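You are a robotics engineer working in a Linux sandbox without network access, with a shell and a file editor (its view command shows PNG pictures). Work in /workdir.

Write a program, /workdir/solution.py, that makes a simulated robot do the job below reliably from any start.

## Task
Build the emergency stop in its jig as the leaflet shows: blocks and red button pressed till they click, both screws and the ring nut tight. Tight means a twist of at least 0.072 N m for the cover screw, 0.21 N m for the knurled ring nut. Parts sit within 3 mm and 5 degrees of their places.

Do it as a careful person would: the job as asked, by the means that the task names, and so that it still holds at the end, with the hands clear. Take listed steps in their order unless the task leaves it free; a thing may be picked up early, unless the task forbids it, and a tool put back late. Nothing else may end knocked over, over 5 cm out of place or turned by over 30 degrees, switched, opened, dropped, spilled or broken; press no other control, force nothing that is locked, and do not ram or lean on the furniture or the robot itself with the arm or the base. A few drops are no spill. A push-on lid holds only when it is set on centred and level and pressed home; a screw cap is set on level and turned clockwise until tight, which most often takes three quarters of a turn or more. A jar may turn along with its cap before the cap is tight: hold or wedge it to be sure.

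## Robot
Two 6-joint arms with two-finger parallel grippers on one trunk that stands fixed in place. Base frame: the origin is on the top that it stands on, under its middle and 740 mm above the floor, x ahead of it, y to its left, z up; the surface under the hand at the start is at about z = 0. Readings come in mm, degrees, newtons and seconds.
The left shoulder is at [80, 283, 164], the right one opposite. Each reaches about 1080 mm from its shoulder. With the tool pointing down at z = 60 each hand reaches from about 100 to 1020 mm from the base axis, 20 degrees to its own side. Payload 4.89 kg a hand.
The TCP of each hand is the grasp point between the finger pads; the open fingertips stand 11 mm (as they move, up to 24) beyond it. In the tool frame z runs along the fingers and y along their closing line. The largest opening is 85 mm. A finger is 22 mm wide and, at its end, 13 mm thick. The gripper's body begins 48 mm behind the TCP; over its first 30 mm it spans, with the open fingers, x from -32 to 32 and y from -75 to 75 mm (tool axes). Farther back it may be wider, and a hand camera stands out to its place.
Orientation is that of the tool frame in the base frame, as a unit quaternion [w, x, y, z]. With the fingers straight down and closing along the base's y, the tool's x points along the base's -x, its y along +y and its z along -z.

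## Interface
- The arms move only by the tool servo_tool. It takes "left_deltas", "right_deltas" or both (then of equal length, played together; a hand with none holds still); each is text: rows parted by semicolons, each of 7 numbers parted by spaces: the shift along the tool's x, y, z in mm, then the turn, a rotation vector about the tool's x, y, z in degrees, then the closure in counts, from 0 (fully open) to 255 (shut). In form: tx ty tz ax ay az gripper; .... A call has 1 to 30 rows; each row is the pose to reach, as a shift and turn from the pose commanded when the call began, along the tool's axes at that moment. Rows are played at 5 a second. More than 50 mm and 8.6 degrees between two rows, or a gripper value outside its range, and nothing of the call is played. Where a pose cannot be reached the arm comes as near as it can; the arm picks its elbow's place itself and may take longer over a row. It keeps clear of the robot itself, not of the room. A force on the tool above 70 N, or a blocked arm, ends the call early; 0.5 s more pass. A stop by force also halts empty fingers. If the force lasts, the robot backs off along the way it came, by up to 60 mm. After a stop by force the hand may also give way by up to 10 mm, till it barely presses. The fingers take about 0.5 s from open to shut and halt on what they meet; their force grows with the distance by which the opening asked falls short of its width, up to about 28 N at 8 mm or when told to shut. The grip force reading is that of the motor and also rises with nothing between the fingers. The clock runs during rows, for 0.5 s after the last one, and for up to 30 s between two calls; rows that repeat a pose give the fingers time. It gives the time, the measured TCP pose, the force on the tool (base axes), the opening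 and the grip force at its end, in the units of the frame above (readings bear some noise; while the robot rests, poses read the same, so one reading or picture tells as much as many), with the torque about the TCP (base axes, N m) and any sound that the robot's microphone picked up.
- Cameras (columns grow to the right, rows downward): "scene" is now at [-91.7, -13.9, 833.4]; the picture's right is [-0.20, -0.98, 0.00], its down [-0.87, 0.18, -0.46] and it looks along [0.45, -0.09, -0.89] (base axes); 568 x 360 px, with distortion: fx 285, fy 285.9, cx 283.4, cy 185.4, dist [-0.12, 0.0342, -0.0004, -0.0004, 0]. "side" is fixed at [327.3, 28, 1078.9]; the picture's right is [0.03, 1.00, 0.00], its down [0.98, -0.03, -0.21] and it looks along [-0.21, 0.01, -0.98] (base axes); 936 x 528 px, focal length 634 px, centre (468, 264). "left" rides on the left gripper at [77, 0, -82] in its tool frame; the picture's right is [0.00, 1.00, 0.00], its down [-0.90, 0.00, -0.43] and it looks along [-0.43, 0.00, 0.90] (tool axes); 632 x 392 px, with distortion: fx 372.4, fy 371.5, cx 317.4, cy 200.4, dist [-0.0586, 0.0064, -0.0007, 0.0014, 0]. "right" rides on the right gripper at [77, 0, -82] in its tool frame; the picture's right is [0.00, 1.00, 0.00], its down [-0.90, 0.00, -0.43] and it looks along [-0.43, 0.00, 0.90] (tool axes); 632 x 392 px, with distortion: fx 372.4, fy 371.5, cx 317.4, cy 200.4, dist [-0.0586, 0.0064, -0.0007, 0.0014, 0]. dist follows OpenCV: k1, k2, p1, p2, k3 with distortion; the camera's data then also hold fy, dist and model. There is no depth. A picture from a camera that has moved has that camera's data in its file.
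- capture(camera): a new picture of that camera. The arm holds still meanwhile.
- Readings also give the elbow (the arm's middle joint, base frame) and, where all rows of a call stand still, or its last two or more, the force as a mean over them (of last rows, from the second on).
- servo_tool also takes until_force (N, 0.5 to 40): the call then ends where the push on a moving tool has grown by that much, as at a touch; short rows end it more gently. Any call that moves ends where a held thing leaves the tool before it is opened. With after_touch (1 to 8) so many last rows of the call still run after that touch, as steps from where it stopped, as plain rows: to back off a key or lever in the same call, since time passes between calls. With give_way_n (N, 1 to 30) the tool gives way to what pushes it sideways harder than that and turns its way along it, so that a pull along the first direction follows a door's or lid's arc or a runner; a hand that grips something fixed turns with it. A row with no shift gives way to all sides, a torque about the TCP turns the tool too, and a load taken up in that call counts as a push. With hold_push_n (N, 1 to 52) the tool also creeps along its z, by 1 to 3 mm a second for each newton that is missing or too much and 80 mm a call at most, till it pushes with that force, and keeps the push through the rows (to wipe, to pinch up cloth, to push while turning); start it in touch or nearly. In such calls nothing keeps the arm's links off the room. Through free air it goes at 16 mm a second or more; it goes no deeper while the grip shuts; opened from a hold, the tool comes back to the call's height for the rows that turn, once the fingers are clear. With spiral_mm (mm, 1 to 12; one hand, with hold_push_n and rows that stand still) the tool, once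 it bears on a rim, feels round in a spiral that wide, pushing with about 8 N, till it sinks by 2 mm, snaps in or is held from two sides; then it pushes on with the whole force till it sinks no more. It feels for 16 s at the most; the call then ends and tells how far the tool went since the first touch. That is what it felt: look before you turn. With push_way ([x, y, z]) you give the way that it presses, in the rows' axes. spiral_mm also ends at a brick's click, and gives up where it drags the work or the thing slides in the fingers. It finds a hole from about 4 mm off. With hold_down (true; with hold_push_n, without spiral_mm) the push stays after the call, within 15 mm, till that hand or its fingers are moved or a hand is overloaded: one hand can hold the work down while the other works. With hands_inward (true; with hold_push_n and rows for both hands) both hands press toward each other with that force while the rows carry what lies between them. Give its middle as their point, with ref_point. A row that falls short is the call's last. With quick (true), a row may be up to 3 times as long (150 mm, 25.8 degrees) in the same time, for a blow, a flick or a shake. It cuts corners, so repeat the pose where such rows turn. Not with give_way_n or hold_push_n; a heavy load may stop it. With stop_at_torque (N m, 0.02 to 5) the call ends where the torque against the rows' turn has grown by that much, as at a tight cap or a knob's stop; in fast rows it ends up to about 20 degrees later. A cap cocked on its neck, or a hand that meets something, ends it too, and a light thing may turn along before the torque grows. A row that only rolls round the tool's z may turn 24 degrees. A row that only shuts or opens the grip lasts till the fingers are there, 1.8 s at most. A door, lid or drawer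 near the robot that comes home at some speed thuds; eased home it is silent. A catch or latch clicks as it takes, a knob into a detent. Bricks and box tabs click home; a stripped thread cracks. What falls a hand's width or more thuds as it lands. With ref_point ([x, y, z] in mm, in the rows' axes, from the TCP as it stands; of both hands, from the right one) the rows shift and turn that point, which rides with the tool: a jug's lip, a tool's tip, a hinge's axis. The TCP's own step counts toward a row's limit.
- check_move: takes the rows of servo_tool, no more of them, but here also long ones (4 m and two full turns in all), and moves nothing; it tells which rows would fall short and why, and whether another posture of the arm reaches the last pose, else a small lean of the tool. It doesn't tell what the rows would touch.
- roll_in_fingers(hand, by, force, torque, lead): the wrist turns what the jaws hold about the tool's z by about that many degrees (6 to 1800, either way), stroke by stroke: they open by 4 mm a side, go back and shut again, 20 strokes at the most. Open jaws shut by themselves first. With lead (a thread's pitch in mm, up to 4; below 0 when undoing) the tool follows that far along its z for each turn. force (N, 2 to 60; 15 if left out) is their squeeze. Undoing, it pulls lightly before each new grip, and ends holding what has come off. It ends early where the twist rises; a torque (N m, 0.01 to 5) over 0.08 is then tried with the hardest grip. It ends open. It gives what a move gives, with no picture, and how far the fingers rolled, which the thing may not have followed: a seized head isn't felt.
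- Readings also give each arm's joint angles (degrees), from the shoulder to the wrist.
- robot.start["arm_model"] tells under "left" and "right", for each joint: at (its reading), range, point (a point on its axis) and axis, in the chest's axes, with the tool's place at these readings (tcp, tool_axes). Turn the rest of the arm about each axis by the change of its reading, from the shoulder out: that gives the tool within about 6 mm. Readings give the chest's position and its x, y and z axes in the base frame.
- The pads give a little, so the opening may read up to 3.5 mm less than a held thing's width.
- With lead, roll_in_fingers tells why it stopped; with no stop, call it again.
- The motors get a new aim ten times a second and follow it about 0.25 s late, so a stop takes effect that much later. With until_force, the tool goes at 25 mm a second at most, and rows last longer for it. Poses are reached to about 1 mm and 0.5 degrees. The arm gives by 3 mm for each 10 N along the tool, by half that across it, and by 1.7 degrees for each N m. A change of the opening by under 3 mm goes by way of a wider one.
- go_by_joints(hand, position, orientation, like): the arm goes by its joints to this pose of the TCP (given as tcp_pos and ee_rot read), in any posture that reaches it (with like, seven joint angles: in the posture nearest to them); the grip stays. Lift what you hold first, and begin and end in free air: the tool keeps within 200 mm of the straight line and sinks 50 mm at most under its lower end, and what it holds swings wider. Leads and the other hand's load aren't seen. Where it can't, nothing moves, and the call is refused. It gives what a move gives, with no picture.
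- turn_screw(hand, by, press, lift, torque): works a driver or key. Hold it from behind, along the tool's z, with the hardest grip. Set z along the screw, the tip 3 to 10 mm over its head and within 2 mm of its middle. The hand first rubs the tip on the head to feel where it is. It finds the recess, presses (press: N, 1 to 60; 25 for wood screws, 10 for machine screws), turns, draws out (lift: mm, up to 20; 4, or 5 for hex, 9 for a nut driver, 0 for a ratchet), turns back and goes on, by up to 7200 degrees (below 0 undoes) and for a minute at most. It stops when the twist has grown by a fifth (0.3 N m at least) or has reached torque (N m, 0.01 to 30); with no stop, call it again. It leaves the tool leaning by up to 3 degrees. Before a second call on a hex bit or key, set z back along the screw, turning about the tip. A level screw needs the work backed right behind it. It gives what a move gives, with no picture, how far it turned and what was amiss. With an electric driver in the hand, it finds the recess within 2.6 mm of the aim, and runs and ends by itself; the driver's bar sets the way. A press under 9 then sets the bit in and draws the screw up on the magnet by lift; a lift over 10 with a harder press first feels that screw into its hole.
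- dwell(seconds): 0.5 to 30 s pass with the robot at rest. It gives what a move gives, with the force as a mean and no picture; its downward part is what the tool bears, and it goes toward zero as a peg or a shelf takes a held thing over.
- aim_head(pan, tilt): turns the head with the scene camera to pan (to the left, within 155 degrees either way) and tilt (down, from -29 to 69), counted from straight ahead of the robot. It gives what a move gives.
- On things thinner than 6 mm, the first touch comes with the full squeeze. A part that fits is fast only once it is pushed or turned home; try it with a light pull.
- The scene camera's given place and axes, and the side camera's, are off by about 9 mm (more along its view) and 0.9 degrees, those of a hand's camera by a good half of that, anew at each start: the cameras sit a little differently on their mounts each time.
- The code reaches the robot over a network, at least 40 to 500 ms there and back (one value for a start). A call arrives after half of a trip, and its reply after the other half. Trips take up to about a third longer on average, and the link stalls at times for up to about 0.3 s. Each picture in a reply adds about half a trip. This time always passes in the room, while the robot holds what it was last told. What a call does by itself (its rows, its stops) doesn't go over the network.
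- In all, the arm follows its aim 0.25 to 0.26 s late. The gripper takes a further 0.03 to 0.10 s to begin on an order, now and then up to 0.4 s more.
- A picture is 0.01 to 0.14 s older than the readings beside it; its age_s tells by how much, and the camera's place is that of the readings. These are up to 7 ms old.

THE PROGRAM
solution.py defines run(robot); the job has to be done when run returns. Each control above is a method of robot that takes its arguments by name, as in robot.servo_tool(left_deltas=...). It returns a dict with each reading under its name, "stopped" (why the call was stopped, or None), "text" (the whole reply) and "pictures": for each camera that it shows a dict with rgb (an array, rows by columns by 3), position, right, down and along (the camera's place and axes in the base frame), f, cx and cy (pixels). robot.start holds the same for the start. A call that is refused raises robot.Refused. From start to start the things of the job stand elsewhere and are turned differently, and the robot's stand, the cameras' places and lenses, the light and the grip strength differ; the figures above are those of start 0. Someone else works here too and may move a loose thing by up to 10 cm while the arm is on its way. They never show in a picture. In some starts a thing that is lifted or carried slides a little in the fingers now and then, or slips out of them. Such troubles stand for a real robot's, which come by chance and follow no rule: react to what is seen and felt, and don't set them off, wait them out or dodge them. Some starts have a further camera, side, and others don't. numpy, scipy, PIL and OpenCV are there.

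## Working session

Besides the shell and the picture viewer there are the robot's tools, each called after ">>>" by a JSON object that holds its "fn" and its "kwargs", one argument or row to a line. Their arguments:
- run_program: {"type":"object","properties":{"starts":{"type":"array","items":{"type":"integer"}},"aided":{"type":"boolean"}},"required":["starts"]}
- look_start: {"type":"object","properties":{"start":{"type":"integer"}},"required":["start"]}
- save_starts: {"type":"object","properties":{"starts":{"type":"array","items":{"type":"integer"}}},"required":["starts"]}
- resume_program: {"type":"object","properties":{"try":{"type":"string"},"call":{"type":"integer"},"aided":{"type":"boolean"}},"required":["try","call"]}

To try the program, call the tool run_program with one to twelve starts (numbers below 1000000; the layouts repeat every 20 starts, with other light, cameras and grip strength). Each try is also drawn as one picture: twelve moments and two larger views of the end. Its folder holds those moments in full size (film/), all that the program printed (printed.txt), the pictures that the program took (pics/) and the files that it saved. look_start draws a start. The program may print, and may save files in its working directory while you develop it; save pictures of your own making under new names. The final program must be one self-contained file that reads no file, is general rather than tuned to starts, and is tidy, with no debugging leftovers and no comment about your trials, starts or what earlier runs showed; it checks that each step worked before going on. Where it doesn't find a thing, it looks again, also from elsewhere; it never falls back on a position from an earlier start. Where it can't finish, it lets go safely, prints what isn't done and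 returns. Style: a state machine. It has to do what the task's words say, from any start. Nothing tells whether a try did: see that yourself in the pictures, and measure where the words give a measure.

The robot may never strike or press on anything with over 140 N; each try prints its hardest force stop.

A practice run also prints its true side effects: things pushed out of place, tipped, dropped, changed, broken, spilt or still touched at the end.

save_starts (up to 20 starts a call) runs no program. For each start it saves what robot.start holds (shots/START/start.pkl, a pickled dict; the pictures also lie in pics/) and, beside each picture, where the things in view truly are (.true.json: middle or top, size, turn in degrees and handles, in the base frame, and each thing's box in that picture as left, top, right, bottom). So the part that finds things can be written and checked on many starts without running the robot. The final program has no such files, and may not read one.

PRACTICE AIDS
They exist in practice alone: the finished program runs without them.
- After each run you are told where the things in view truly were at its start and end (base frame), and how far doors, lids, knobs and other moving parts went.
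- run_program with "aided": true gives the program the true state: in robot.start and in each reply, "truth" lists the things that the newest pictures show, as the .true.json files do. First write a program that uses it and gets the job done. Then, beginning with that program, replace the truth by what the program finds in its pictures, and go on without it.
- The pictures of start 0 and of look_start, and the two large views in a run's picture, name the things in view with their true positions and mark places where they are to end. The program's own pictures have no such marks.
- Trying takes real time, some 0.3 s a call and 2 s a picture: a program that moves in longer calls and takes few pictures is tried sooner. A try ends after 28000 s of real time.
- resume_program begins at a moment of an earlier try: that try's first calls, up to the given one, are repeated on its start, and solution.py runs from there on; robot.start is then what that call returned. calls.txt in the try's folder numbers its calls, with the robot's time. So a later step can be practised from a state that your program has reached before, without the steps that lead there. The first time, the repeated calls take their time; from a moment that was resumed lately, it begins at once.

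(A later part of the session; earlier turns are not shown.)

```bash
cd /workdir && cat src/e_motion.py src/f_grips.py
```

```text
# ------------------------------------------------------------------ motion

FREE_GAP = 14.0     # kept from things on the way between two places
PARKED_GAP = 40.0   # kept between the arms on top of what the robot itself asks for


@dataclass(eq=False)
class Load:
    """A thing in the fingers, its pose in the tool frame and its width."""
    thing: Thing
    pose: Pose
    width: float
    origin: Pose = None     # the tool's pose where the thing was taken


def tool_spheres(opening, load=None):
    spheres = gripper_spheres(opening)
    if load is None:
        return spheres
    centres, radii = load.thing.shape.spheres
    return join([spheres, (load.pose.apply(centres), radii)])


def arms_gap(a, b, between_hands=25.0):
    """By how much two arms (sphere groups) are farther apart than the robot asks for."""
    links_a, links_b = join(a[:3]), join(b[:3])
    return np.min([gap(links_a, links_b) - 48, gap(links_a, b[3]) - 25,
                   gap(a[3], links_b) - 25, gap(a[3], b[3]) - between_hands], axis=0)


class Arm:
    """One arm: its readings, the pose it was last sent to (aim), and its moves."""

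    def __init__(self, rig, hand):
        self.rig, self.hand = rig, hand
        start = rig.readings
        self.base = np.add(start["arm_model"][hand]["point"][0], start["chest position"])
        self.aim, self.aim_doubt = self.pose, 1.0
        self.mount = self.pose.inv() @ camera_pose(start["pictures"][hand])
        self.opening, self.load = 85.0, None

    def read(self, name):
        return np.array(self.rig.readings[f"{self.hand}_{name}"], float)

    @property
    def pose(self):
        return Pose(self.read("tcp_pos"), Rotation.from_quat(np.roll(self.read("ee_rot"), -1)).as_matrix())

    @property
    def force(self):
        return self.read("contact_force")

    @property
    def width(self):
        return float(self.read("width"))

    @property
    def partner(self):
        return self.rig.arms[OTHER[self.hand]]

    # What the arm takes up, and how much room it has.

    def skeleton(self, poses):
        return Skeleton(self.hand, self.base, np.array([q.p for q in poses]), np.array([q.R for q in poses]))

    def tool(self):
        return tool_spheres(max(self.width, self.opening), self.load)

    def body(self, poses=None, tool=None):
        return self.skeleton(poses or [self.pose]).spheres(tool or self.tool())

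    def own_room(self, poses, tool):
        """By how much each gap to the arm itself, the mast and the walls exceeds its least (poses x kinds)."""
        bones = self.skeleton(poses)
        upper, fore, wrist, hand = bones.spheres(tool)
        centres, radii = whole = join([upper, fore, wrist, hand])
        walls = np.minimum(centres - ROOM[0], ROOM[1] - centres).min(-1) - radii
        column = beads(self.partner.base - 120 * UP, self.partner.base + 15 * UP, 62, 4)
        return np.c_[np.where(bones.reachable, 500, -500), gap(wrist, upper) - 45, gap(hand, upper) - 22,
                     gap(hand, fore) - 10, gap(whole, MAST) - 12, gap(hand, column) - 25,
                     walls[:, len(upper[1]):].min(1)]

    def bench_room(self, poses, tool, without=()):
        """The least gap to the bench and the things on it, for each pose."""
        centres, radii = spheres = join(self.body(poses, tool)[1:])
        lowest = (centres[..., 2] - radii).min(1)
        gaps = [lowest - self.rig.floor]
        for thing in self.rig.standing():
            if thing not in without and thing.top + 60 > lowest.min():
                gaps.append(thing.gap(spheres) - thing.doubt)
        return np.min(gaps, axis=0)

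    def room(self, poses, tool):
        return np.c_[self.own_room(poses, tool), self.bench_room(poses, tool) - FREE_GAP,
                     arms_gap(self.body(poses, tool), self.partner.body())]

    def stations(self, heights, roll):
        """Upright poses round the arm's base, with its last joint at this angle."""
        spots = [pointing_down(self.base * (1 - UP) + radius * toward(angle) + z * UP)
                 for z in heights for radius in (290, 390, 490, 590) for angle in range(-140, 141, 20)]
        return [pointing_down(q.p, heading + roll) for q, heading in zip(spots, self.skeleton(spots).heading)]

    def lookouts(self, target, distance, aside=0.0):
        """Roomy poses from which the camera sees the target that far ahead (and aside), nearest first."""
        poses = [pointing_down(0 * UP, yaw, lean) for lean in (0, -15, 15) for yaw in range(0, 360, 30)]
        poses = [q.shifted(target - (q @ self.mount).apply([aside, -0.06 * distance, distance])) for q in poses]
        tool = self.tool()
        room = np.c_[self.own_room(poses, tool), self.bench_room(poses, tool) - FREE_GAP].min(1)
        costs = [self.aim.angle_to(q) + 10 * (180 - q.tilt) + 8 * max(30 - r, 0) for q, r in zip(poses, room)]
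        return [poses[i] for i in np.argsort(costs) if room[i] > 5]

    def view_of(self, picture):
        links = [(c[0], r) for c, r in self.body()[:3] + self.partner.body()]
        feet = beads(self.base * (1 - UP), self.partner.base * (1 - UP), 64, 2)
        return View(picture, self, join(links + [feet, MAST, MAST_BAR.spheres()]))

    def look(self):
        return self.view_of(self.rig.call("capture", camera=self.hand)["pictures"][self.hand])

    # Paths.

    def between(self, a, b, step, angle=8.0):
        """Poses after a up to b, turning the way that the last joint can go."""
        bones = self.skeleton([a, b])
        leans, yaws = [swing(-UP, q.R[:, 2]) for q in (a, b)], []
        for q, lean, rough in zip((a, b), leans, bones.heading + bones.roll):
            yaws.append(rough + wrap(bearing((turn(-lean) @ q.R @ DOWNWARD)[:, 0]) - rough))
        count = max(1, math.ceil(norm(b.p - a.p) / step),
                    math.ceil((norm(leans[1] - leans[0]) + abs(yaws[1] - yaws[0])) / angle))
        share = np.arange(1, count + 1)[:, None] / count
        axes = turn(leans[0] + share * (leans[1] - leans[0])) @ turn((yaws[0] + share * (yaws[1] - yaws[0])) * UP)
        return [Pose(p, R @ DOWNWARD) for p, R in zip(a.p + share * (b.p - a.p), axes)]

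    def route(self, goal, tool):
        """The corners of a clear way to the goal: a lazy search over a grid of stations."""
        ends = [self.aim, goal]
        end_room = self.room(ends, tool)
        if end_room[1].min() < -FREE_GAP:
            raise Blocked(f"the {self.hand} arm has no room at its goal")
        lifts = [(end.at_height(z), np.minimum(room, 0)) for end, room in zip(ends, end_room)
                 for z in (end.p[2] + 40, 200, 270, 340, 430, 540, 650) if z > end.p[2]]
        rolls = np.clip(self.skeleton(ends).roll, -150, 150)
        grid = [q for roll in rolls for q in self.stations((220, 340, 480, 650), roll)]
        nodes = ends + [q for q, _ in lifts] + grid
        room = self.room(nodes, tool)
        least = np.vstack([end_room] + [r for _, r in lifts] + [0 * room[-len(grid):]])
        keep = np.flatnonzero((room >= np.minimum(least, 0) - 1).all(1))
        nodes, least = [nodes[i] for i in keep], np.minimum(room[keep], 0) - 1.5
        bones = self.skeleton(nodes)
        places = np.c_[bones.p, 1.5 * bones.roll, 2 * bones.heading, 100 * bones.R[:, :, 2]]
        costs, clear = norm(places[:, None] - places) + 60, set()
        for _ in range(400):
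            before = dijkstra(costs, indices=1, return_predecessors=True)[1]
            way = [0]
            while way[-1] not in (1, -9999):
                way.append(before[way[-1]])
            if way[-1] != 1:
                break
            for i, j in zip(way, way[1:]):
                if (i, j) not in clear:
                    poses = [nodes[i]] + self.between(nodes[i], nodes[j], 16, 6)
                    if (np.abs(np.diff(self.skeleton(poses).roll)).max() > 40
                            or (self.room(poses, tool) < np.minimum(least[i], least[j])).any()):
                        costs[i, j] = costs[j, i] = 0
                        break
                    clear.add((i, j))
            else:
                return [nodes[i] for i in way]
        raise Blocked(f"the {self.hand} arm finds no clear way")

    # Moves.

    def rows(self, poses):
        closure = int(round(np.clip(3 * (85 - self.opening), 0, 255)))
        steps = [self.aim.inv() @ q for q in poses]
        return "; ".join(" ".join(f"{v:.2f}" for v in (*d.p, *rotvec_of(d.R))) + f" {closure}" for d in steps)

    def send(self, poses, **options):
        """Plays one call's worth of poses; tells whether it was stopped on the way."""
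        reply = self.rig.call("servo_tool", **{f"{self.hand}_deltas": self.rows(poses)}, **options)
        goal, here = poses[-1], self.pose
        self.aim_doubt += 0.02 + (norm(goal.p - self.aim.p) / 200) ** 2
        stopped = bool(reply["stopped"]) or "out of reach" in reply["text"]
        if stopped or "hold_push_n" in options:
            self.take_aim()
        elif norm(self.force) < 2:
            trust = self.aim_doubt / (self.aim_doubt + 1)
            self.aim_doubt *= 1 - trust
            self.aim = goal.turned(trust * rotvec_of(here.R @ goal.R.T)).shifted(trust * (here.p - goal.p))
        else:
            self.aim = goal
        self.check_load()
        return stopped

    def take_aim(self):
        """After a call that steered by itself: the aim is the pose without the arm's give."""
        here = self.pose
        give = here.R.T @ self.force * vec(0.15, 0.15, 0.3) * (norm(self.force) > 2)
        self.aim, self.aim_doubt = here.shifted(-here.R @ give), 2.0

    def check_load(self):
        if self.load and self.opening == 0 and self.width < 0.35 * self.load.width:
            thing, self.load = self.load.thing, None
            thing.pose, thing.trail = None, self.pose.p * (1 - UP)
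            raise Dropped(f"the {thing.name} has left the {self.hand} hand")

    def play(self, poses, **options):
        while poses:
            count = 1
            while count < min(30, len(poses)) and self.aim.angle_to(poses[count]) < 165:
                count += 1
            if self.send(poses[:count], **options):
                return True
            poses = poses[count:]
        return False

    def line(self, goal, step=25.0, rest=0):
        """Straight to the goal, through free air."""
        if self.play(self.between(self.aim, goal, step) + [goal] * rest):
            raise Blocked(f"the {self.hand} arm was stopped short of its goal")

    def touch(self, goal, force=3.0, step=4.0):
        """Slowly toward the goal; tells whether something was met first."""
        return self.play(self.between(self.aim, goal, step), until_force=force)

    def feel_in(self, push, width=4.0):
        """Presses down and feels round in a spiral for the opening."""
        self.send([self.aim] * 2, hold_push_n=push, spiral_mm=width, push_way=list(-self.aim.R[2]))

    def settle(self, goal, within=0.45):
        """To the goal, correcting sideways until the reading agrees with it."""
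        if norm(self.aim.p - goal.p) > 1 or self.aim.angle_to(goal) > 0.5:
            self.line(goal, 10)
        for _ in range(5):
            error = (self.pose.p - goal.p) * (1 - UP)
            if norm(error) < within:
                break
            self.line(self.aim.shifted(-0.6 * error))

    def go(self, goal):
        """To the goal by a clear way."""
        corners = self.route(goal, self.tool())
        poses = [q for a, b in zip(corners, corners[1:]) for q in self.between(a, b, 32 if self.load else 45)]
        if self.play(poses + [goal] * 2):
            raise Blocked(f"the {self.hand} arm was stopped on its way")

    def travel(self, goal, onward=()):
        """To the goal, once the other arm has left room there and at the onward poses."""
        self.make_room([goal, *onward])
        self.go(goal)

    def back_off(self, distance):
        self.line(self.aim.shifted(-distance * self.aim.R[:, 2]))

    def open(self, opening):
        self.opening = opening
        self.send([self.aim] * 3)

    def parking(self, body):
        """Where this arm can stand clear of the other one's body (at several poses), best first."""
        spots = self.stations((430, 650), float(np.clip(self.skeleton([self.aim]).roll[0], -120, 120)))
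        tool = self.tool()
        fits = np.c_[self.own_room(spots, tool), self.bench_room(spots, tool) - 2 * FREE_GAP].min(1) > 5
        spots = [self.aim] + [q for q, ok in zip(spots, fits) if ok]
        mine = self.body(spots, tool)
        gaps = np.min([arms_gap(mine, [(c[i], r) for c, r in body]) for i in range(len(body[0][0]))], axis=0)
        costs = np.array([norm(q.p - self.aim.p) for q in spots]) - 20 * np.minimum(gaps, 2 * PARKED_GAP)
        if gaps[0] > PARKED_GAP:
            costs[0] = -np.inf
        return [(spots[i], gaps[i]) for i in np.argsort(costs) if gaps[i] > 0]

    def make_room(self, poses):
        """Parks the other arm where it leaves room for this one at these poses."""
        other = self.partner
        for attempt in range(2):
            for spot, _ in other.parking(self.body([self.aim] + poses))[:4]:
                if spot is other.aim or succeeds(other.go, spot):
                    return
            if attempt == 0 and not any(succeeds(self.go, q) for q, _ in self.parking(other.body())[1:4]):
                break
        raise Blocked(f"the {other.hand} arm cannot get out of the way")


def succeeds(move, *arguments):
    try:
        move(*arguments)
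    except Blocked:
        return False
    return True


class Rig:
    """The robot, its latest readings and what is known of the bench."""

    def __init__(self, robot, things):
        self.robot, self.readings, self.things = robot, dict(robot.start), things
        self.floor = 300.0      # the hands stay above this until the bench has been seen
        self.clicks = 0
        self.arms = {hand: Arm(self, hand) for hand in SIDE}

    def call(self, control, **arguments):
        try:
            reply = getattr(self.robot, control)(**arguments)
        except self.robot.Refused as refusal:
            raise Blocked(f"{control} was refused: {refusal}") from refusal
        self.readings.update(reply)
        self.clicks += any(sound in str(reply.get("heard")) for sound in ("snap", "click"))
        return reply

    def standing(self):
        """The things whose place is known and that are in no hand."""
        held = [arm.load.thing for arm in self.arms.values() if arm.load]
        return [t for t in self.things if t.pose is not None and t not in held]


# ------------------------------------------------------------------- grips

HOVER = 75.0        # the hand looks at a thing from this far behind its grip
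LEANS = (0, 8, -8, 16, -16, 28, -28, 45, -45, 55, -55)


@dataclass
class Pinch:
    """Where the pads close on a shape."""
    z: float                # the height on the shape
    width: float
    depth: float            # how far beyond the TCP that point then lies
    across: float = None    # the closing line's bearing on the shape; None if it is round
    offsets: tuple = (0,)   # shifts along the pads that still hold
    cost: float = 0.0


BLOCK_OFFSETS = (0, 4, -4)
PINCHES = {
    CONTACT: [Pinch(33, 32, 16, 0, BLOCK_OFFSETS), Pinch(33, 14, 17, 90, (0, 8, -8), cost=45)],
    TERMINAL: [Pinch(33, 38, 15.5, 0, BLOCK_OFFSETS), Pinch(33, 12, 17, 90, (0, 10, -10), cost=45)],
    COVER: [Pinch(22, 58, 10, 90, (0, 12, -12, 25, -25))],
    SCREW: [Pinch(42, 9, 18.5)],
    RING: [Pinch(2, 54, 17.5)],
    NUT: [Pinch(6.5, 32, 19)],
    BUTTON: [Pinch(28, 40, 15.5)],
    DRIVER: [Pinch(140, 33, 11), Pinch(112, 25, 12, cost=60)],
}


@dataclass(eq=False)
class Grip:
    """One way to take a thing, and the tool's pose where the thing is to go."""
    tool: Pose
    width: float
    opening: float
    cost: float
    arm: Arm = None
    end: Pose = None

    @property
    def hover(self):
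        return self.tool.shifted(-HOVER * self.tool.R[:, 2])


def lean_of(tool):
    return 180 - tool.tilt


def closing_lines(thing, pinch):
    """The bearings of the level lines along which the jaws can close on the thing."""
    if pinch.across is None and abs(thing.pose.R[2, 2]) > 0.98:
        return thing.pose.yaw + np.arange(0, 360, 15)
    line = np.cross(UP, thing.pose.R[:, 2]) if pinch.across is None else thing.pose.R @ toward(pinch.across)
    return [bearing(line), bearing(-line)] if abs(line[2]) < 0.2 else []


def grips_on(thing, leans=LEANS):
    grips = []
    for pinch in PINCHES[thing.shape]:
        point = thing.pose.apply(pinch.z * UP)
        for line, lean, offset in itertools.product(closing_lines(thing, pinch), leans, pinch.offsets):
            tool = pointing_down(point + offset * toward(line + 90), line - 90, lean)
            tool = tool.shifted(-pinch.depth * tool.R[:, 2])
            lowest = tool.apply([(x, 0, fingertip(pinch.width)) for x in (-11, 11)])[:, 2].min()
            lift = max(0.0, thing.ground + 1.5 - lowest)
            cost = pinch.cost + 1.5 * abs(lean) + 0.8 * abs(offset) + 3 * lift
            grips += [Grip(tool.raised(lift), pinch.width, pinch.width + spare, cost + extra)
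                      for spare, extra in ((18, 0), (9, 20))]
    return grips


def strain(arm, poses, tool, without=()):
    """A cost for each pose: infinite where the arm cannot stand, small where it has ample room."""
    own, bench = arm.own_room(poses, tool).min(1), arm.bench_room(poses, tool, without)
    bar = MAST_BAR.gap(*arm.body(poses, tool)[3])
    cost = np.maximum(25 - own, 0) + 2 * np.maximum(6 - bench, 0) + 0.5 * np.clip(-bar, 0, 30)
    return np.where((own > 0) & (bench > 0), cost, np.inf)


def crowding(arm, poses, tool):
    """A cost for the room that the other arm can leave to this one at these poses."""
    gaps = [g for _, g in arm.partner.parking(arm.body(poses, tool))]
    return max(0.0, PARKED_GAP - max(gaps)) if gaps else np.inf


def reachable_grips(arms, thing, grips):
    """The grips that one of the arms can take, cheapest first."""
    found = []
    for arm, opening in itertools.product(arms, {g.opening for g in grips}):
        some, tool = [g for g in grips if g.opening == opening], tool_spheres(opening)
        costs = np.max([strain(arm, [g.tool.shifted(-back * g.tool.R[:, 2]) for g in some], tool, [thing])
                        for back in (0, 25, HOVER)], axis=0)
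        fits = thing.gap(arm.body([g.tool for g in some], tool)[3]) > 0
        found += [replace(g, arm=arm, cost=g.cost + cost + 0.02 * norm(g.tool.p - arm.aim.p))
                  for g, cost, ok in zip(some, costs, fits) if ok and cost < np.inf]
    return sorted(found, key=lambda g: g.cost)


def sweep_strain(arm, poses, tool, without=()):
    """A cost for the room that the hand has to roll both ways from each pose."""
    return np.sum([np.minimum(strain(arm, [q.turned(angle * UP) for q in poses], tool, without), 40)
                   for angle in (-90, -45, 45, 90)], axis=0)


def ending_at(seats, sweeping=False):
    """A function that gives the best tool pose that brings a load to one of the seats (pose, cost), and its cost."""
    def ending(arm, load):
        ends = [(seat @ load.pose.inv(), cost) for seat, cost in seats]
        ends = [(end, cost) for end, cost in ends if lean_of(end) < 60]
        if not ends:
            return None, np.inf
        poses, tool = [end for end, _ in ends], tool_spheres(load.width + 8)
        costs = np.max([strain(arm, [q.raised(h) for q in poses], tool, [load.thing]) for h in (0, 60)], axis=0)
        costs += [cost + 1.5 * lean_of(end) for end, cost in ends]
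        if sweeping:
            costs += 0.3 * sweep_strain(arm, poses, tool, [load.thing])
        return poses[np.argmin(costs)], costs.min()
    return ending


def choose_grip(arms, thing, ending, shunned=()):
    """The cheapest way to take the thing and bring it to its end, or None."""
    best = None
    for grip in reachable_grips(arms, thing, grips_on(thing)):
        if best and grip.cost > best.cost - 10:
            break
        if any(g.arm is grip.arm and g.tool.angle_to(grip.tool) < 12 for g in shunned):
            continue
        end, cost = ending(grip.arm, Load(thing, grip.tool.inv() @ thing.pose, grip.width))
        cost += grip.cost
        if cost < (best.cost if best else np.inf):
            cost += crowding(grip.arm, [grip.tool, grip.hover], tool_spheres(grip.opening))
            cost += crowding(grip.arm, [end, end.raised(60)], tool_spheres(grip.opening))
            if cost < (best.cost if best else np.inf):
                best = replace(grip, end=end, cost=cost)
    return best


def turning_poses(arm, point, tool, without=()):
    """Upright poses at the point from which the hand can roll, with their costs, best first."""
    poses = [pointing_down(point, yaw) for yaw in range(0, 360, 15)]
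    costs = np.max([strain(arm, [q.raised(h) for q in poses], tool, without) for h in (0, 50)], axis=0)
    costs += sweep_strain(arm, poses, tool, without) + [0.03 * arm.aim.angle_to(q) for q in poses]
    costs += 0.1 * norm(point - arm.aim.p) + crowding(arm, [poses[np.argmin(costs)]], tool)
    return [(poses[i], costs[i]) for i in np.argsort(costs) if costs[i] < np.inf]


def resting_places(rig, thing):
    """Seats (pose, cost) at the roomiest places on the bench, between the arms' bases and the other things."""
    others = [t for t in rig.standing() if t is not thing]
    bases = np.array([arm.base * (1 - UP) for arm in rig.arms.values()])
    outline = np.vstack([bases] + [t.pose.apply(t.shape.corners) for t in others if t.shape is not LEAFLET])
    hull = cv2.convexHull(outline[:, :2].astype(np.float32))
    spots = np.array([(x, y, 20.0) for x in range(-100, 500, 20) for y in range(-400, 401, 20)
                      if cv2.pointPolygonTest(hull, (x, y), True) > 15])
    dots = spots[:, None], np.zeros(1)
    room = np.min([t.gap(dots) for t in others] + [gap(dots, MAST) - 30, gap(dots, (bases, np.full(2, 170)))], axis=0)
    rest = Pose(0 * UP, turn(RESTS[thing.shape][0]))
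    rest = rest.shifted(-rest.apply(thing.shape.middle))
    rest = rest.raised(-rest.apply(thing.shape.corners)[:, 2].min())
    return [(upright(*spots[i, :2], 0, yaw) @ rest, max(80 - room[i], 0))
            for i in np.argsort(-room)[:16:4] for yaw in range(0, 360, 45)]
```

```bash
cd /workdir && cat src/h_hands.py src/i_driver.py
```

```text
# ---------------------------------------------------------------- handling

@dataclass
class Seat:
    """Where a part goes, in the case's frame, and what it meets on the way there."""
    pose: Pose
    rim: float              # it bears this far above the seat if it misses the opening
    hover: float            # from this far above the seat it is lined up
    push: float             # how hard it is pressed in
    clicks: bool = False
    thread: float = 0.0     # it stops this far above the seat till it is screwed down


class Hands:
    """Takes things, sets them down and fits them into the case."""

    def __init__(self, rig, scout, case):
        self.rig, self.scout, self.case = rig, scout, case

    def take(self, thing, ending):
        """Picks the thing up so that it can be brought to its end; gives the grip, or None if there is none."""
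        shunned = []
        for _ in range(8):
            if thing.pose is None:
                self.scout.locate(thing)
            grip, planned = choose_grip(self.scout.free_arms(), thing, ending, shunned), thing.pose
            if grip is None:
                return None
            arm = grip.arm
            arm.opening = grip.opening
            if not succeeds(arm.travel, grip.hover, [grip.tool]):
                shunned.append(grip)
                continue
            view = arm.look()
            self.scout.confirm(view, thing)
            if (thing.pose is None or norm(thing.middle - planned.apply(thing.shape.middle)) > 5
                    or thing.pose.angle_to(planned) > 8 or self.scout.neighbour_moved(view, thing)):
                continue
            if self.grasp(thing, replace(grip, tool=thing.pose @ planned.inv() @ grip.tool)):
                return grip
            shunned.append(grip)
        raise Failed(f"the {thing.name} could not be picked up")

    def grasp(self, thing, grip):
        """From the hover down to the thing and up again with it; tells whether it is in the hand."""
        arm = grip.arm
        if self.close_on(arm, thing, grip.tool, grip.width, grip.tool.inv() @ thing.pose):
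            arm.line(arm.aim.raised(45), 10)
            return True
        arm.open(grip.opening)
        arm.line(grip.hover)
        return False

    @staticmethod
    def close_on(arm, thing, tool, width, held):
        """Feels its way to the tool pose and shuts; tells whether the fingers have met that width."""
        near = tool.shifted(-8 * tool.R[:, 2])
        if arm.touch(near, 4):
            return False
        arm.settle(near, 0.9)
        if arm.touch(arm.aim.shifted(8 * tool.R[:, 2]), 4, 2):
            return False
        miss = tool.inv().apply(arm.pose.p) * (1, 0, 1)
        arm.open(0)
        if not -3.5 < arm.width - width < 2.5:
            return False
        arm.load = Load(thing, held.shifted(-miss), arm.width, tool)
        return True

    def fetch(self, thing, ending):
        """Like take, but a thing that lies badly is first set down elsewhere."""
        for _ in range(3):
            grip = self.take(thing, ending)
            if grip:
                return grip
            grip = self.take(thing, ending_at(resting_places(self.rig, thing)))
            if grip is None:
                break
            self.set_down(grip.arm, grip.end @ grip.arm.load.pose)
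            thing.ground = 0.0
        self.scout.disbelieve(thing)
        raise Failed(f"no hand can bring the {thing.name} to its place")

    @staticmethod
    def measure_load(arm):
        """Looks how the thing sits in the fingers; gives the view."""
        view, load = arm.look(), arm.load
        arm.check_load()
        load.pose = fit_held(view, load.thing.shape, load.pose)[0]
        return view

    def set_down(self, arm, pose):
        """Brings the load to this pose, lowers it till it bears and lets go."""
        arm.travel((pose @ arm.load.pose.inv()).raised(45))
        self.measure_load(arm)
        end = pose @ arm.load.pose.inv()
        if not arm.touch(end.raised(8)):
            arm.touch(end.raised(-4), step=1.5)
        self.let_go(arm)

    @staticmethod
    def let_go(arm, back=50.0):
        load, arm.load = arm.load, None
        load.thing.pose = arm.pose @ load.pose
        arm.open(load.width + 9)
        arm.back_off(back)

    def line_up(self, arm):
        """Measures the load and the case in one picture; gives the case's pose as this hand sees it."""
        view, load = self.measure_load(arm), arm.load
        held = Thing(load.thing.name, load.thing.shape, view.tool @ load.pose)
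        sighting = Sighting(view, self.case.shape, lambda x: (view.pose, slid(self.case.pose, x)), [held])
        x, agreement = best_fit(sighting, (0.4, 0.4, 0.3), [np.zeros(3)])
        return slid(self.case.pose, x) if agreement > 0.4 else self.case.pose

    def insert(self, arm, seat, place):
        """Lowers the load into its seat (place: the seat's pose, turned the way that the hand holds it)."""
        clicks = self.rig.clicks

        def height():
            return (arm.pose @ arm.load.pose).p[2] - seat.pose.p[2] - seat.thread

        arm.travel((self.case.pose @ place @ arm.load.pose.inv()).raised(seat.hover))
        for _ in range(4):
            end = self.line_up(arm) @ place @ arm.load.pose.inv()
            arm.line(end.raised(seat.hover))
            if not arm.touch(end.raised(seat.rim + 3)):
                arm.settle(end.raised(seat.rim + 3))
                arm.touch(arm.aim.at_height(end.p[2] + seat.thread - 3 - 0.4 * seat.push), seat.push, 1.5)
            if height() > 2.5 and self.rig.clicks == clicks:
                arm.feel_in(max(seat.push, 9))
            if seat.clicks and self.rig.clicks == clicks and height() < 3:
                arm.touch(arm.aim.raised(-12), 2 * seat.push, 1)
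            if self.rig.clicks > clicks if seat.clicks else height() < 2.5:
                return
            arm.line(arm.aim.at_height(end.p[2] + seat.hover), 6)
        raise Failed(f"the {arm.load.thing.name} does not go into its place")

    def stand_over(self, point, opening):
        """Brings an open hand upright to the point, with room to roll; gives the arm and its pose."""
        tool = tool_spheres(opening)
        options = [(cost, arm, pose) for arm in self.scout.free_arms()
                   for pose, cost in turning_poses(arm, point, tool)[:2]]
        for _, arm, pose in sorted(options, key=lambda option: option[0]):
            arm.opening = opening
            if succeeds(arm.travel, pose.raised(45), [pose.turned(a * UP) for a in (-90, 0, 90)]):
                if not arm.touch(pose.raised(3), 4):
                    return arm, pose
                arm.line(pose.raised(45))
        raise Failed("no hand can stand upright over the thread")

    def screw_down(self, name, point, width, turns, torque, lead=0.0):
        """Rolls a screw or nut down with the fingers, till the twist reaches the torque."""
        arm, pose = self.stand_over(point, width + 10)
        options = {"lead": lead} if lead else {}
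        for _ in range(turns + 3):
            arm.settle(pose)
            reply = self.rig.call("roll_in_fingers", hand=arm.hand, by=360, force=15, torque=torque, **options)
            arm.take_aim()
            arm.open(width + 10)
            if reply["stopped"]:
                break
        arm.line(pose.raised(55))
        if "twist" not in str(reply["stopped"]):
            raise Failed(f"the {name} does not get tight")
        return arm


# ------------------------------------------------------------- screwdriver

FROM_BEHIND = Pose(vec(0, 0, 181.5), np.diag([1.0, -1.0, -1.0]))     # the driver in the hand that works it
HANDLE = 33.0
STAND_OFF = 85.0        # from this far back a hand closes in on the driver in the other one
SCREW_TWIST = 0.15


class Screwdriver:
    """One hand lifts the driver from the bench, the other takes it from behind and works it."""

    def __init__(self, hands, thing, heads):
        self.hands, self.rig, self.thing, self.heads = hands, hands.rig, thing, heads
        self.lifted = None      # the load as it came off the bench
        self.home = thing.pose

    @property
    def holder(self):
        return next((arm for arm in self.rig.arms.values() if arm.load and arm.load.thing is self.thing), None)

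    def meeting(self, lifter, load):
        """The lifting hand's best pose for passing the driver on, and its cost."""
        worker, tool = lifter.partner, tool_spheres(HANDLE + 18)
        behind = [pointing_down([x, y, z], yaw - 90 * SIDE[worker.hand], 45) for x in (220, 300, 380)
                  for y in (-90, 0, 90) for z in (260, 340) for yaw in (0, 30, -30)]
        across = [q @ FROM_BEHIND @ load.pose.inv() for q in behind]
        costs = np.array([0.03 * norm(q.p - lifter.aim.p) + 2 * max(lean_of(q) - 50, 0) for q in across])
        for arm, poses in ((worker, behind), (lifter, across)):
            costs += np.max([strain(arm, [q.shifted(-back * q.R[:, 2]) for q in poses], tool, [self.thing])
                             for back in (0, STAND_OFF)], axis=0)
        room = np.minimum(arms_gap(worker.body(behind, tool), lifter.body(across, tool), -5),
                          lifter.bench_room(across, tool_spheres(HANDLE, load)) - 2 * FREE_GAP)
        costs += np.where(room > 5, 3 * np.maximum(12 - room, 0), np.inf)
        return across[np.argmin(costs)], costs.min()

    def hold(self):
        """Gets the driver into the hand that is to work it; gives that arm."""
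        if self.holder is None:
            self.lift()
        if self.holder.load.pose.R[2, 2] > -0.9:
            self.pass_on(self.holder, self.meeting(self.holder, self.holder.load)[0], FROM_BEHIND, HANDLE)
        return self.holder

    def lift(self):
        tool, work = tool_spheres(HANDLE), {}
        for arm in self.rig.arms.values():
            options = [turning_poses(arm, head + FROM_BEHIND.p, tool) for head in self.heads]
            work[arm] = 0.2 * sum(o[0][1] for o in options) if all(options) else np.inf

        def ending(arm, load):
            if work[arm.partner] == np.inf or abs(load.pose.R[2, 2]) > 0.3:
                return None, np.inf
            end, cost = self.meeting(arm, load)
            return end, cost + work[arm.partner]

        arm = self.hands.fetch(self.thing, ending).arm
        self.lifted = replace(arm.load)

    def pass_on(self, giver, meeting, held, width):
        """Passes the driver to the other hand, which is to hold it at the pose held."""
        taker = giver.partner
        taker.opening = width + 18
        giver.travel(meeting)
        self.hands.measure_load(giver)
        tool = giver.pose @ giver.load.pose @ held.inv()
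        back = tool.shifted(-STAND_OFF * tool.R[:, 2])
        taker.go(back)
        if not self.hands.close_on(taker, self.thing, tool, width, held):
            taker.open(width + 18)
            taker.line(back)
            raise Failed("the driver could not be passed from hand to hand")
        load, giver.load = giver.load, None
        giver.open(load.width + 22)
        giver.back_off(STAND_OFF)
        self.hands.measure_load(taker)

    def put_back(self):
        """Lays the driver down where it was found."""
        if self.holder is None:
            if self.thing.pose is None:
                self.hands.scout.locate(self.thing)
            middle = self.home.apply(DRIVER.middle)
            if norm(self.thing.middle - middle) < 25 and self.thing.pose.angle_to(self.home) < 15:
                return
            self.hands.fetch(self.thing, ending_at([(self.home, 0)]))
        elif self.holder.load.pose.R[2, 2] < -0.9:
            worker, held = self.holder, self.lifted.pose
            meeting = self.meeting(worker.partner, self.lifted)[0] @ held @ worker.load.pose.inv()
            self.pass_on(worker, meeting, held, self.lifted.width)
        self.hands.set_down(self.holder, self.home)

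    def twist(self, arm):
        """The clockwise torque that the hand gives, as a mean of several readings."""
        torques = []
        for _ in range(5):
            self.rig.call("dwell", seconds=0.5)
            torques.append(arm.read("wrist_torque")[2])
        return float(np.mean(torques))

    def tighten(self, head):
        """Turns a screw (head: the top of its head, in the case's frame) till it is tight."""
        arm, case = self.hold(), self.hands.case

        def tool_at(point, yaw):
            """The pose with the tip at the point and the TCP right above it."""
            tip = arm.load.pose.p
            return pointing_down(point + norm(tip) * UP, yaw) @ Pose(0 * UP, turn(swing(tip, UP)))

        options = turning_poses(arm, case.pose.apply(head) + FROM_BEHIND.p, tool_spheres(HANDLE))
        if not options:
            raise Failed("the driver cannot be brought over the screw")
        yaw = options[0][0].yaw + 180
        arm.travel(tool_at(case.pose.apply(head) + 22 * UP, yaw + 50), [options[0][0].turned(-90 * UP)])
        idle = self.twist(arm)
        for attempt in range(4):
            point = self.hands.line_up(arm).apply(head)
            arm.settle(tool_at(point + 5 * UP, yaw + 50))
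            if arm.touch(arm.aim.raised(-12), 3, 1) and self.turn(arm, idle, attempt > 0):
                arm.line(arm.aim.raised(25), 6)
                return
            arm.line(arm.aim.raised(12), 6)
            arm.line(tool_at(point + 12 * UP, yaw + 50))
        raise Failed("the driver gets no hold in the screw")

    def turn(self, arm, idle, search):
        """With the tip on the head: presses and turns clockwise; tells whether the twist has got there."""
        if search:
            arm.feel_in(9, 2)
        pressing = {"hold_push_n": 9, "push_way": list(-arm.aim.R[2])}
        start, left, slack = arm.aim, 140.0, True
        while left > 0:
            steps = np.arange(1, 31) * 2.0 if slack else np.arange(1, 3) * 2.0
            options = {"stop_at_torque": 0.07} if slack else {}
            slack &= not arm.send([arm.aim.turned(-a * UP) for a in steps[steps <= left + 2]], **pressing, **options)
            left = 140 - start.angle_to(arm.aim) - 2
            twist = self.twist(arm) - idle
            slack &= twist < 0.05
            if twist > SCREW_TWIST:
                return True
        return False
```

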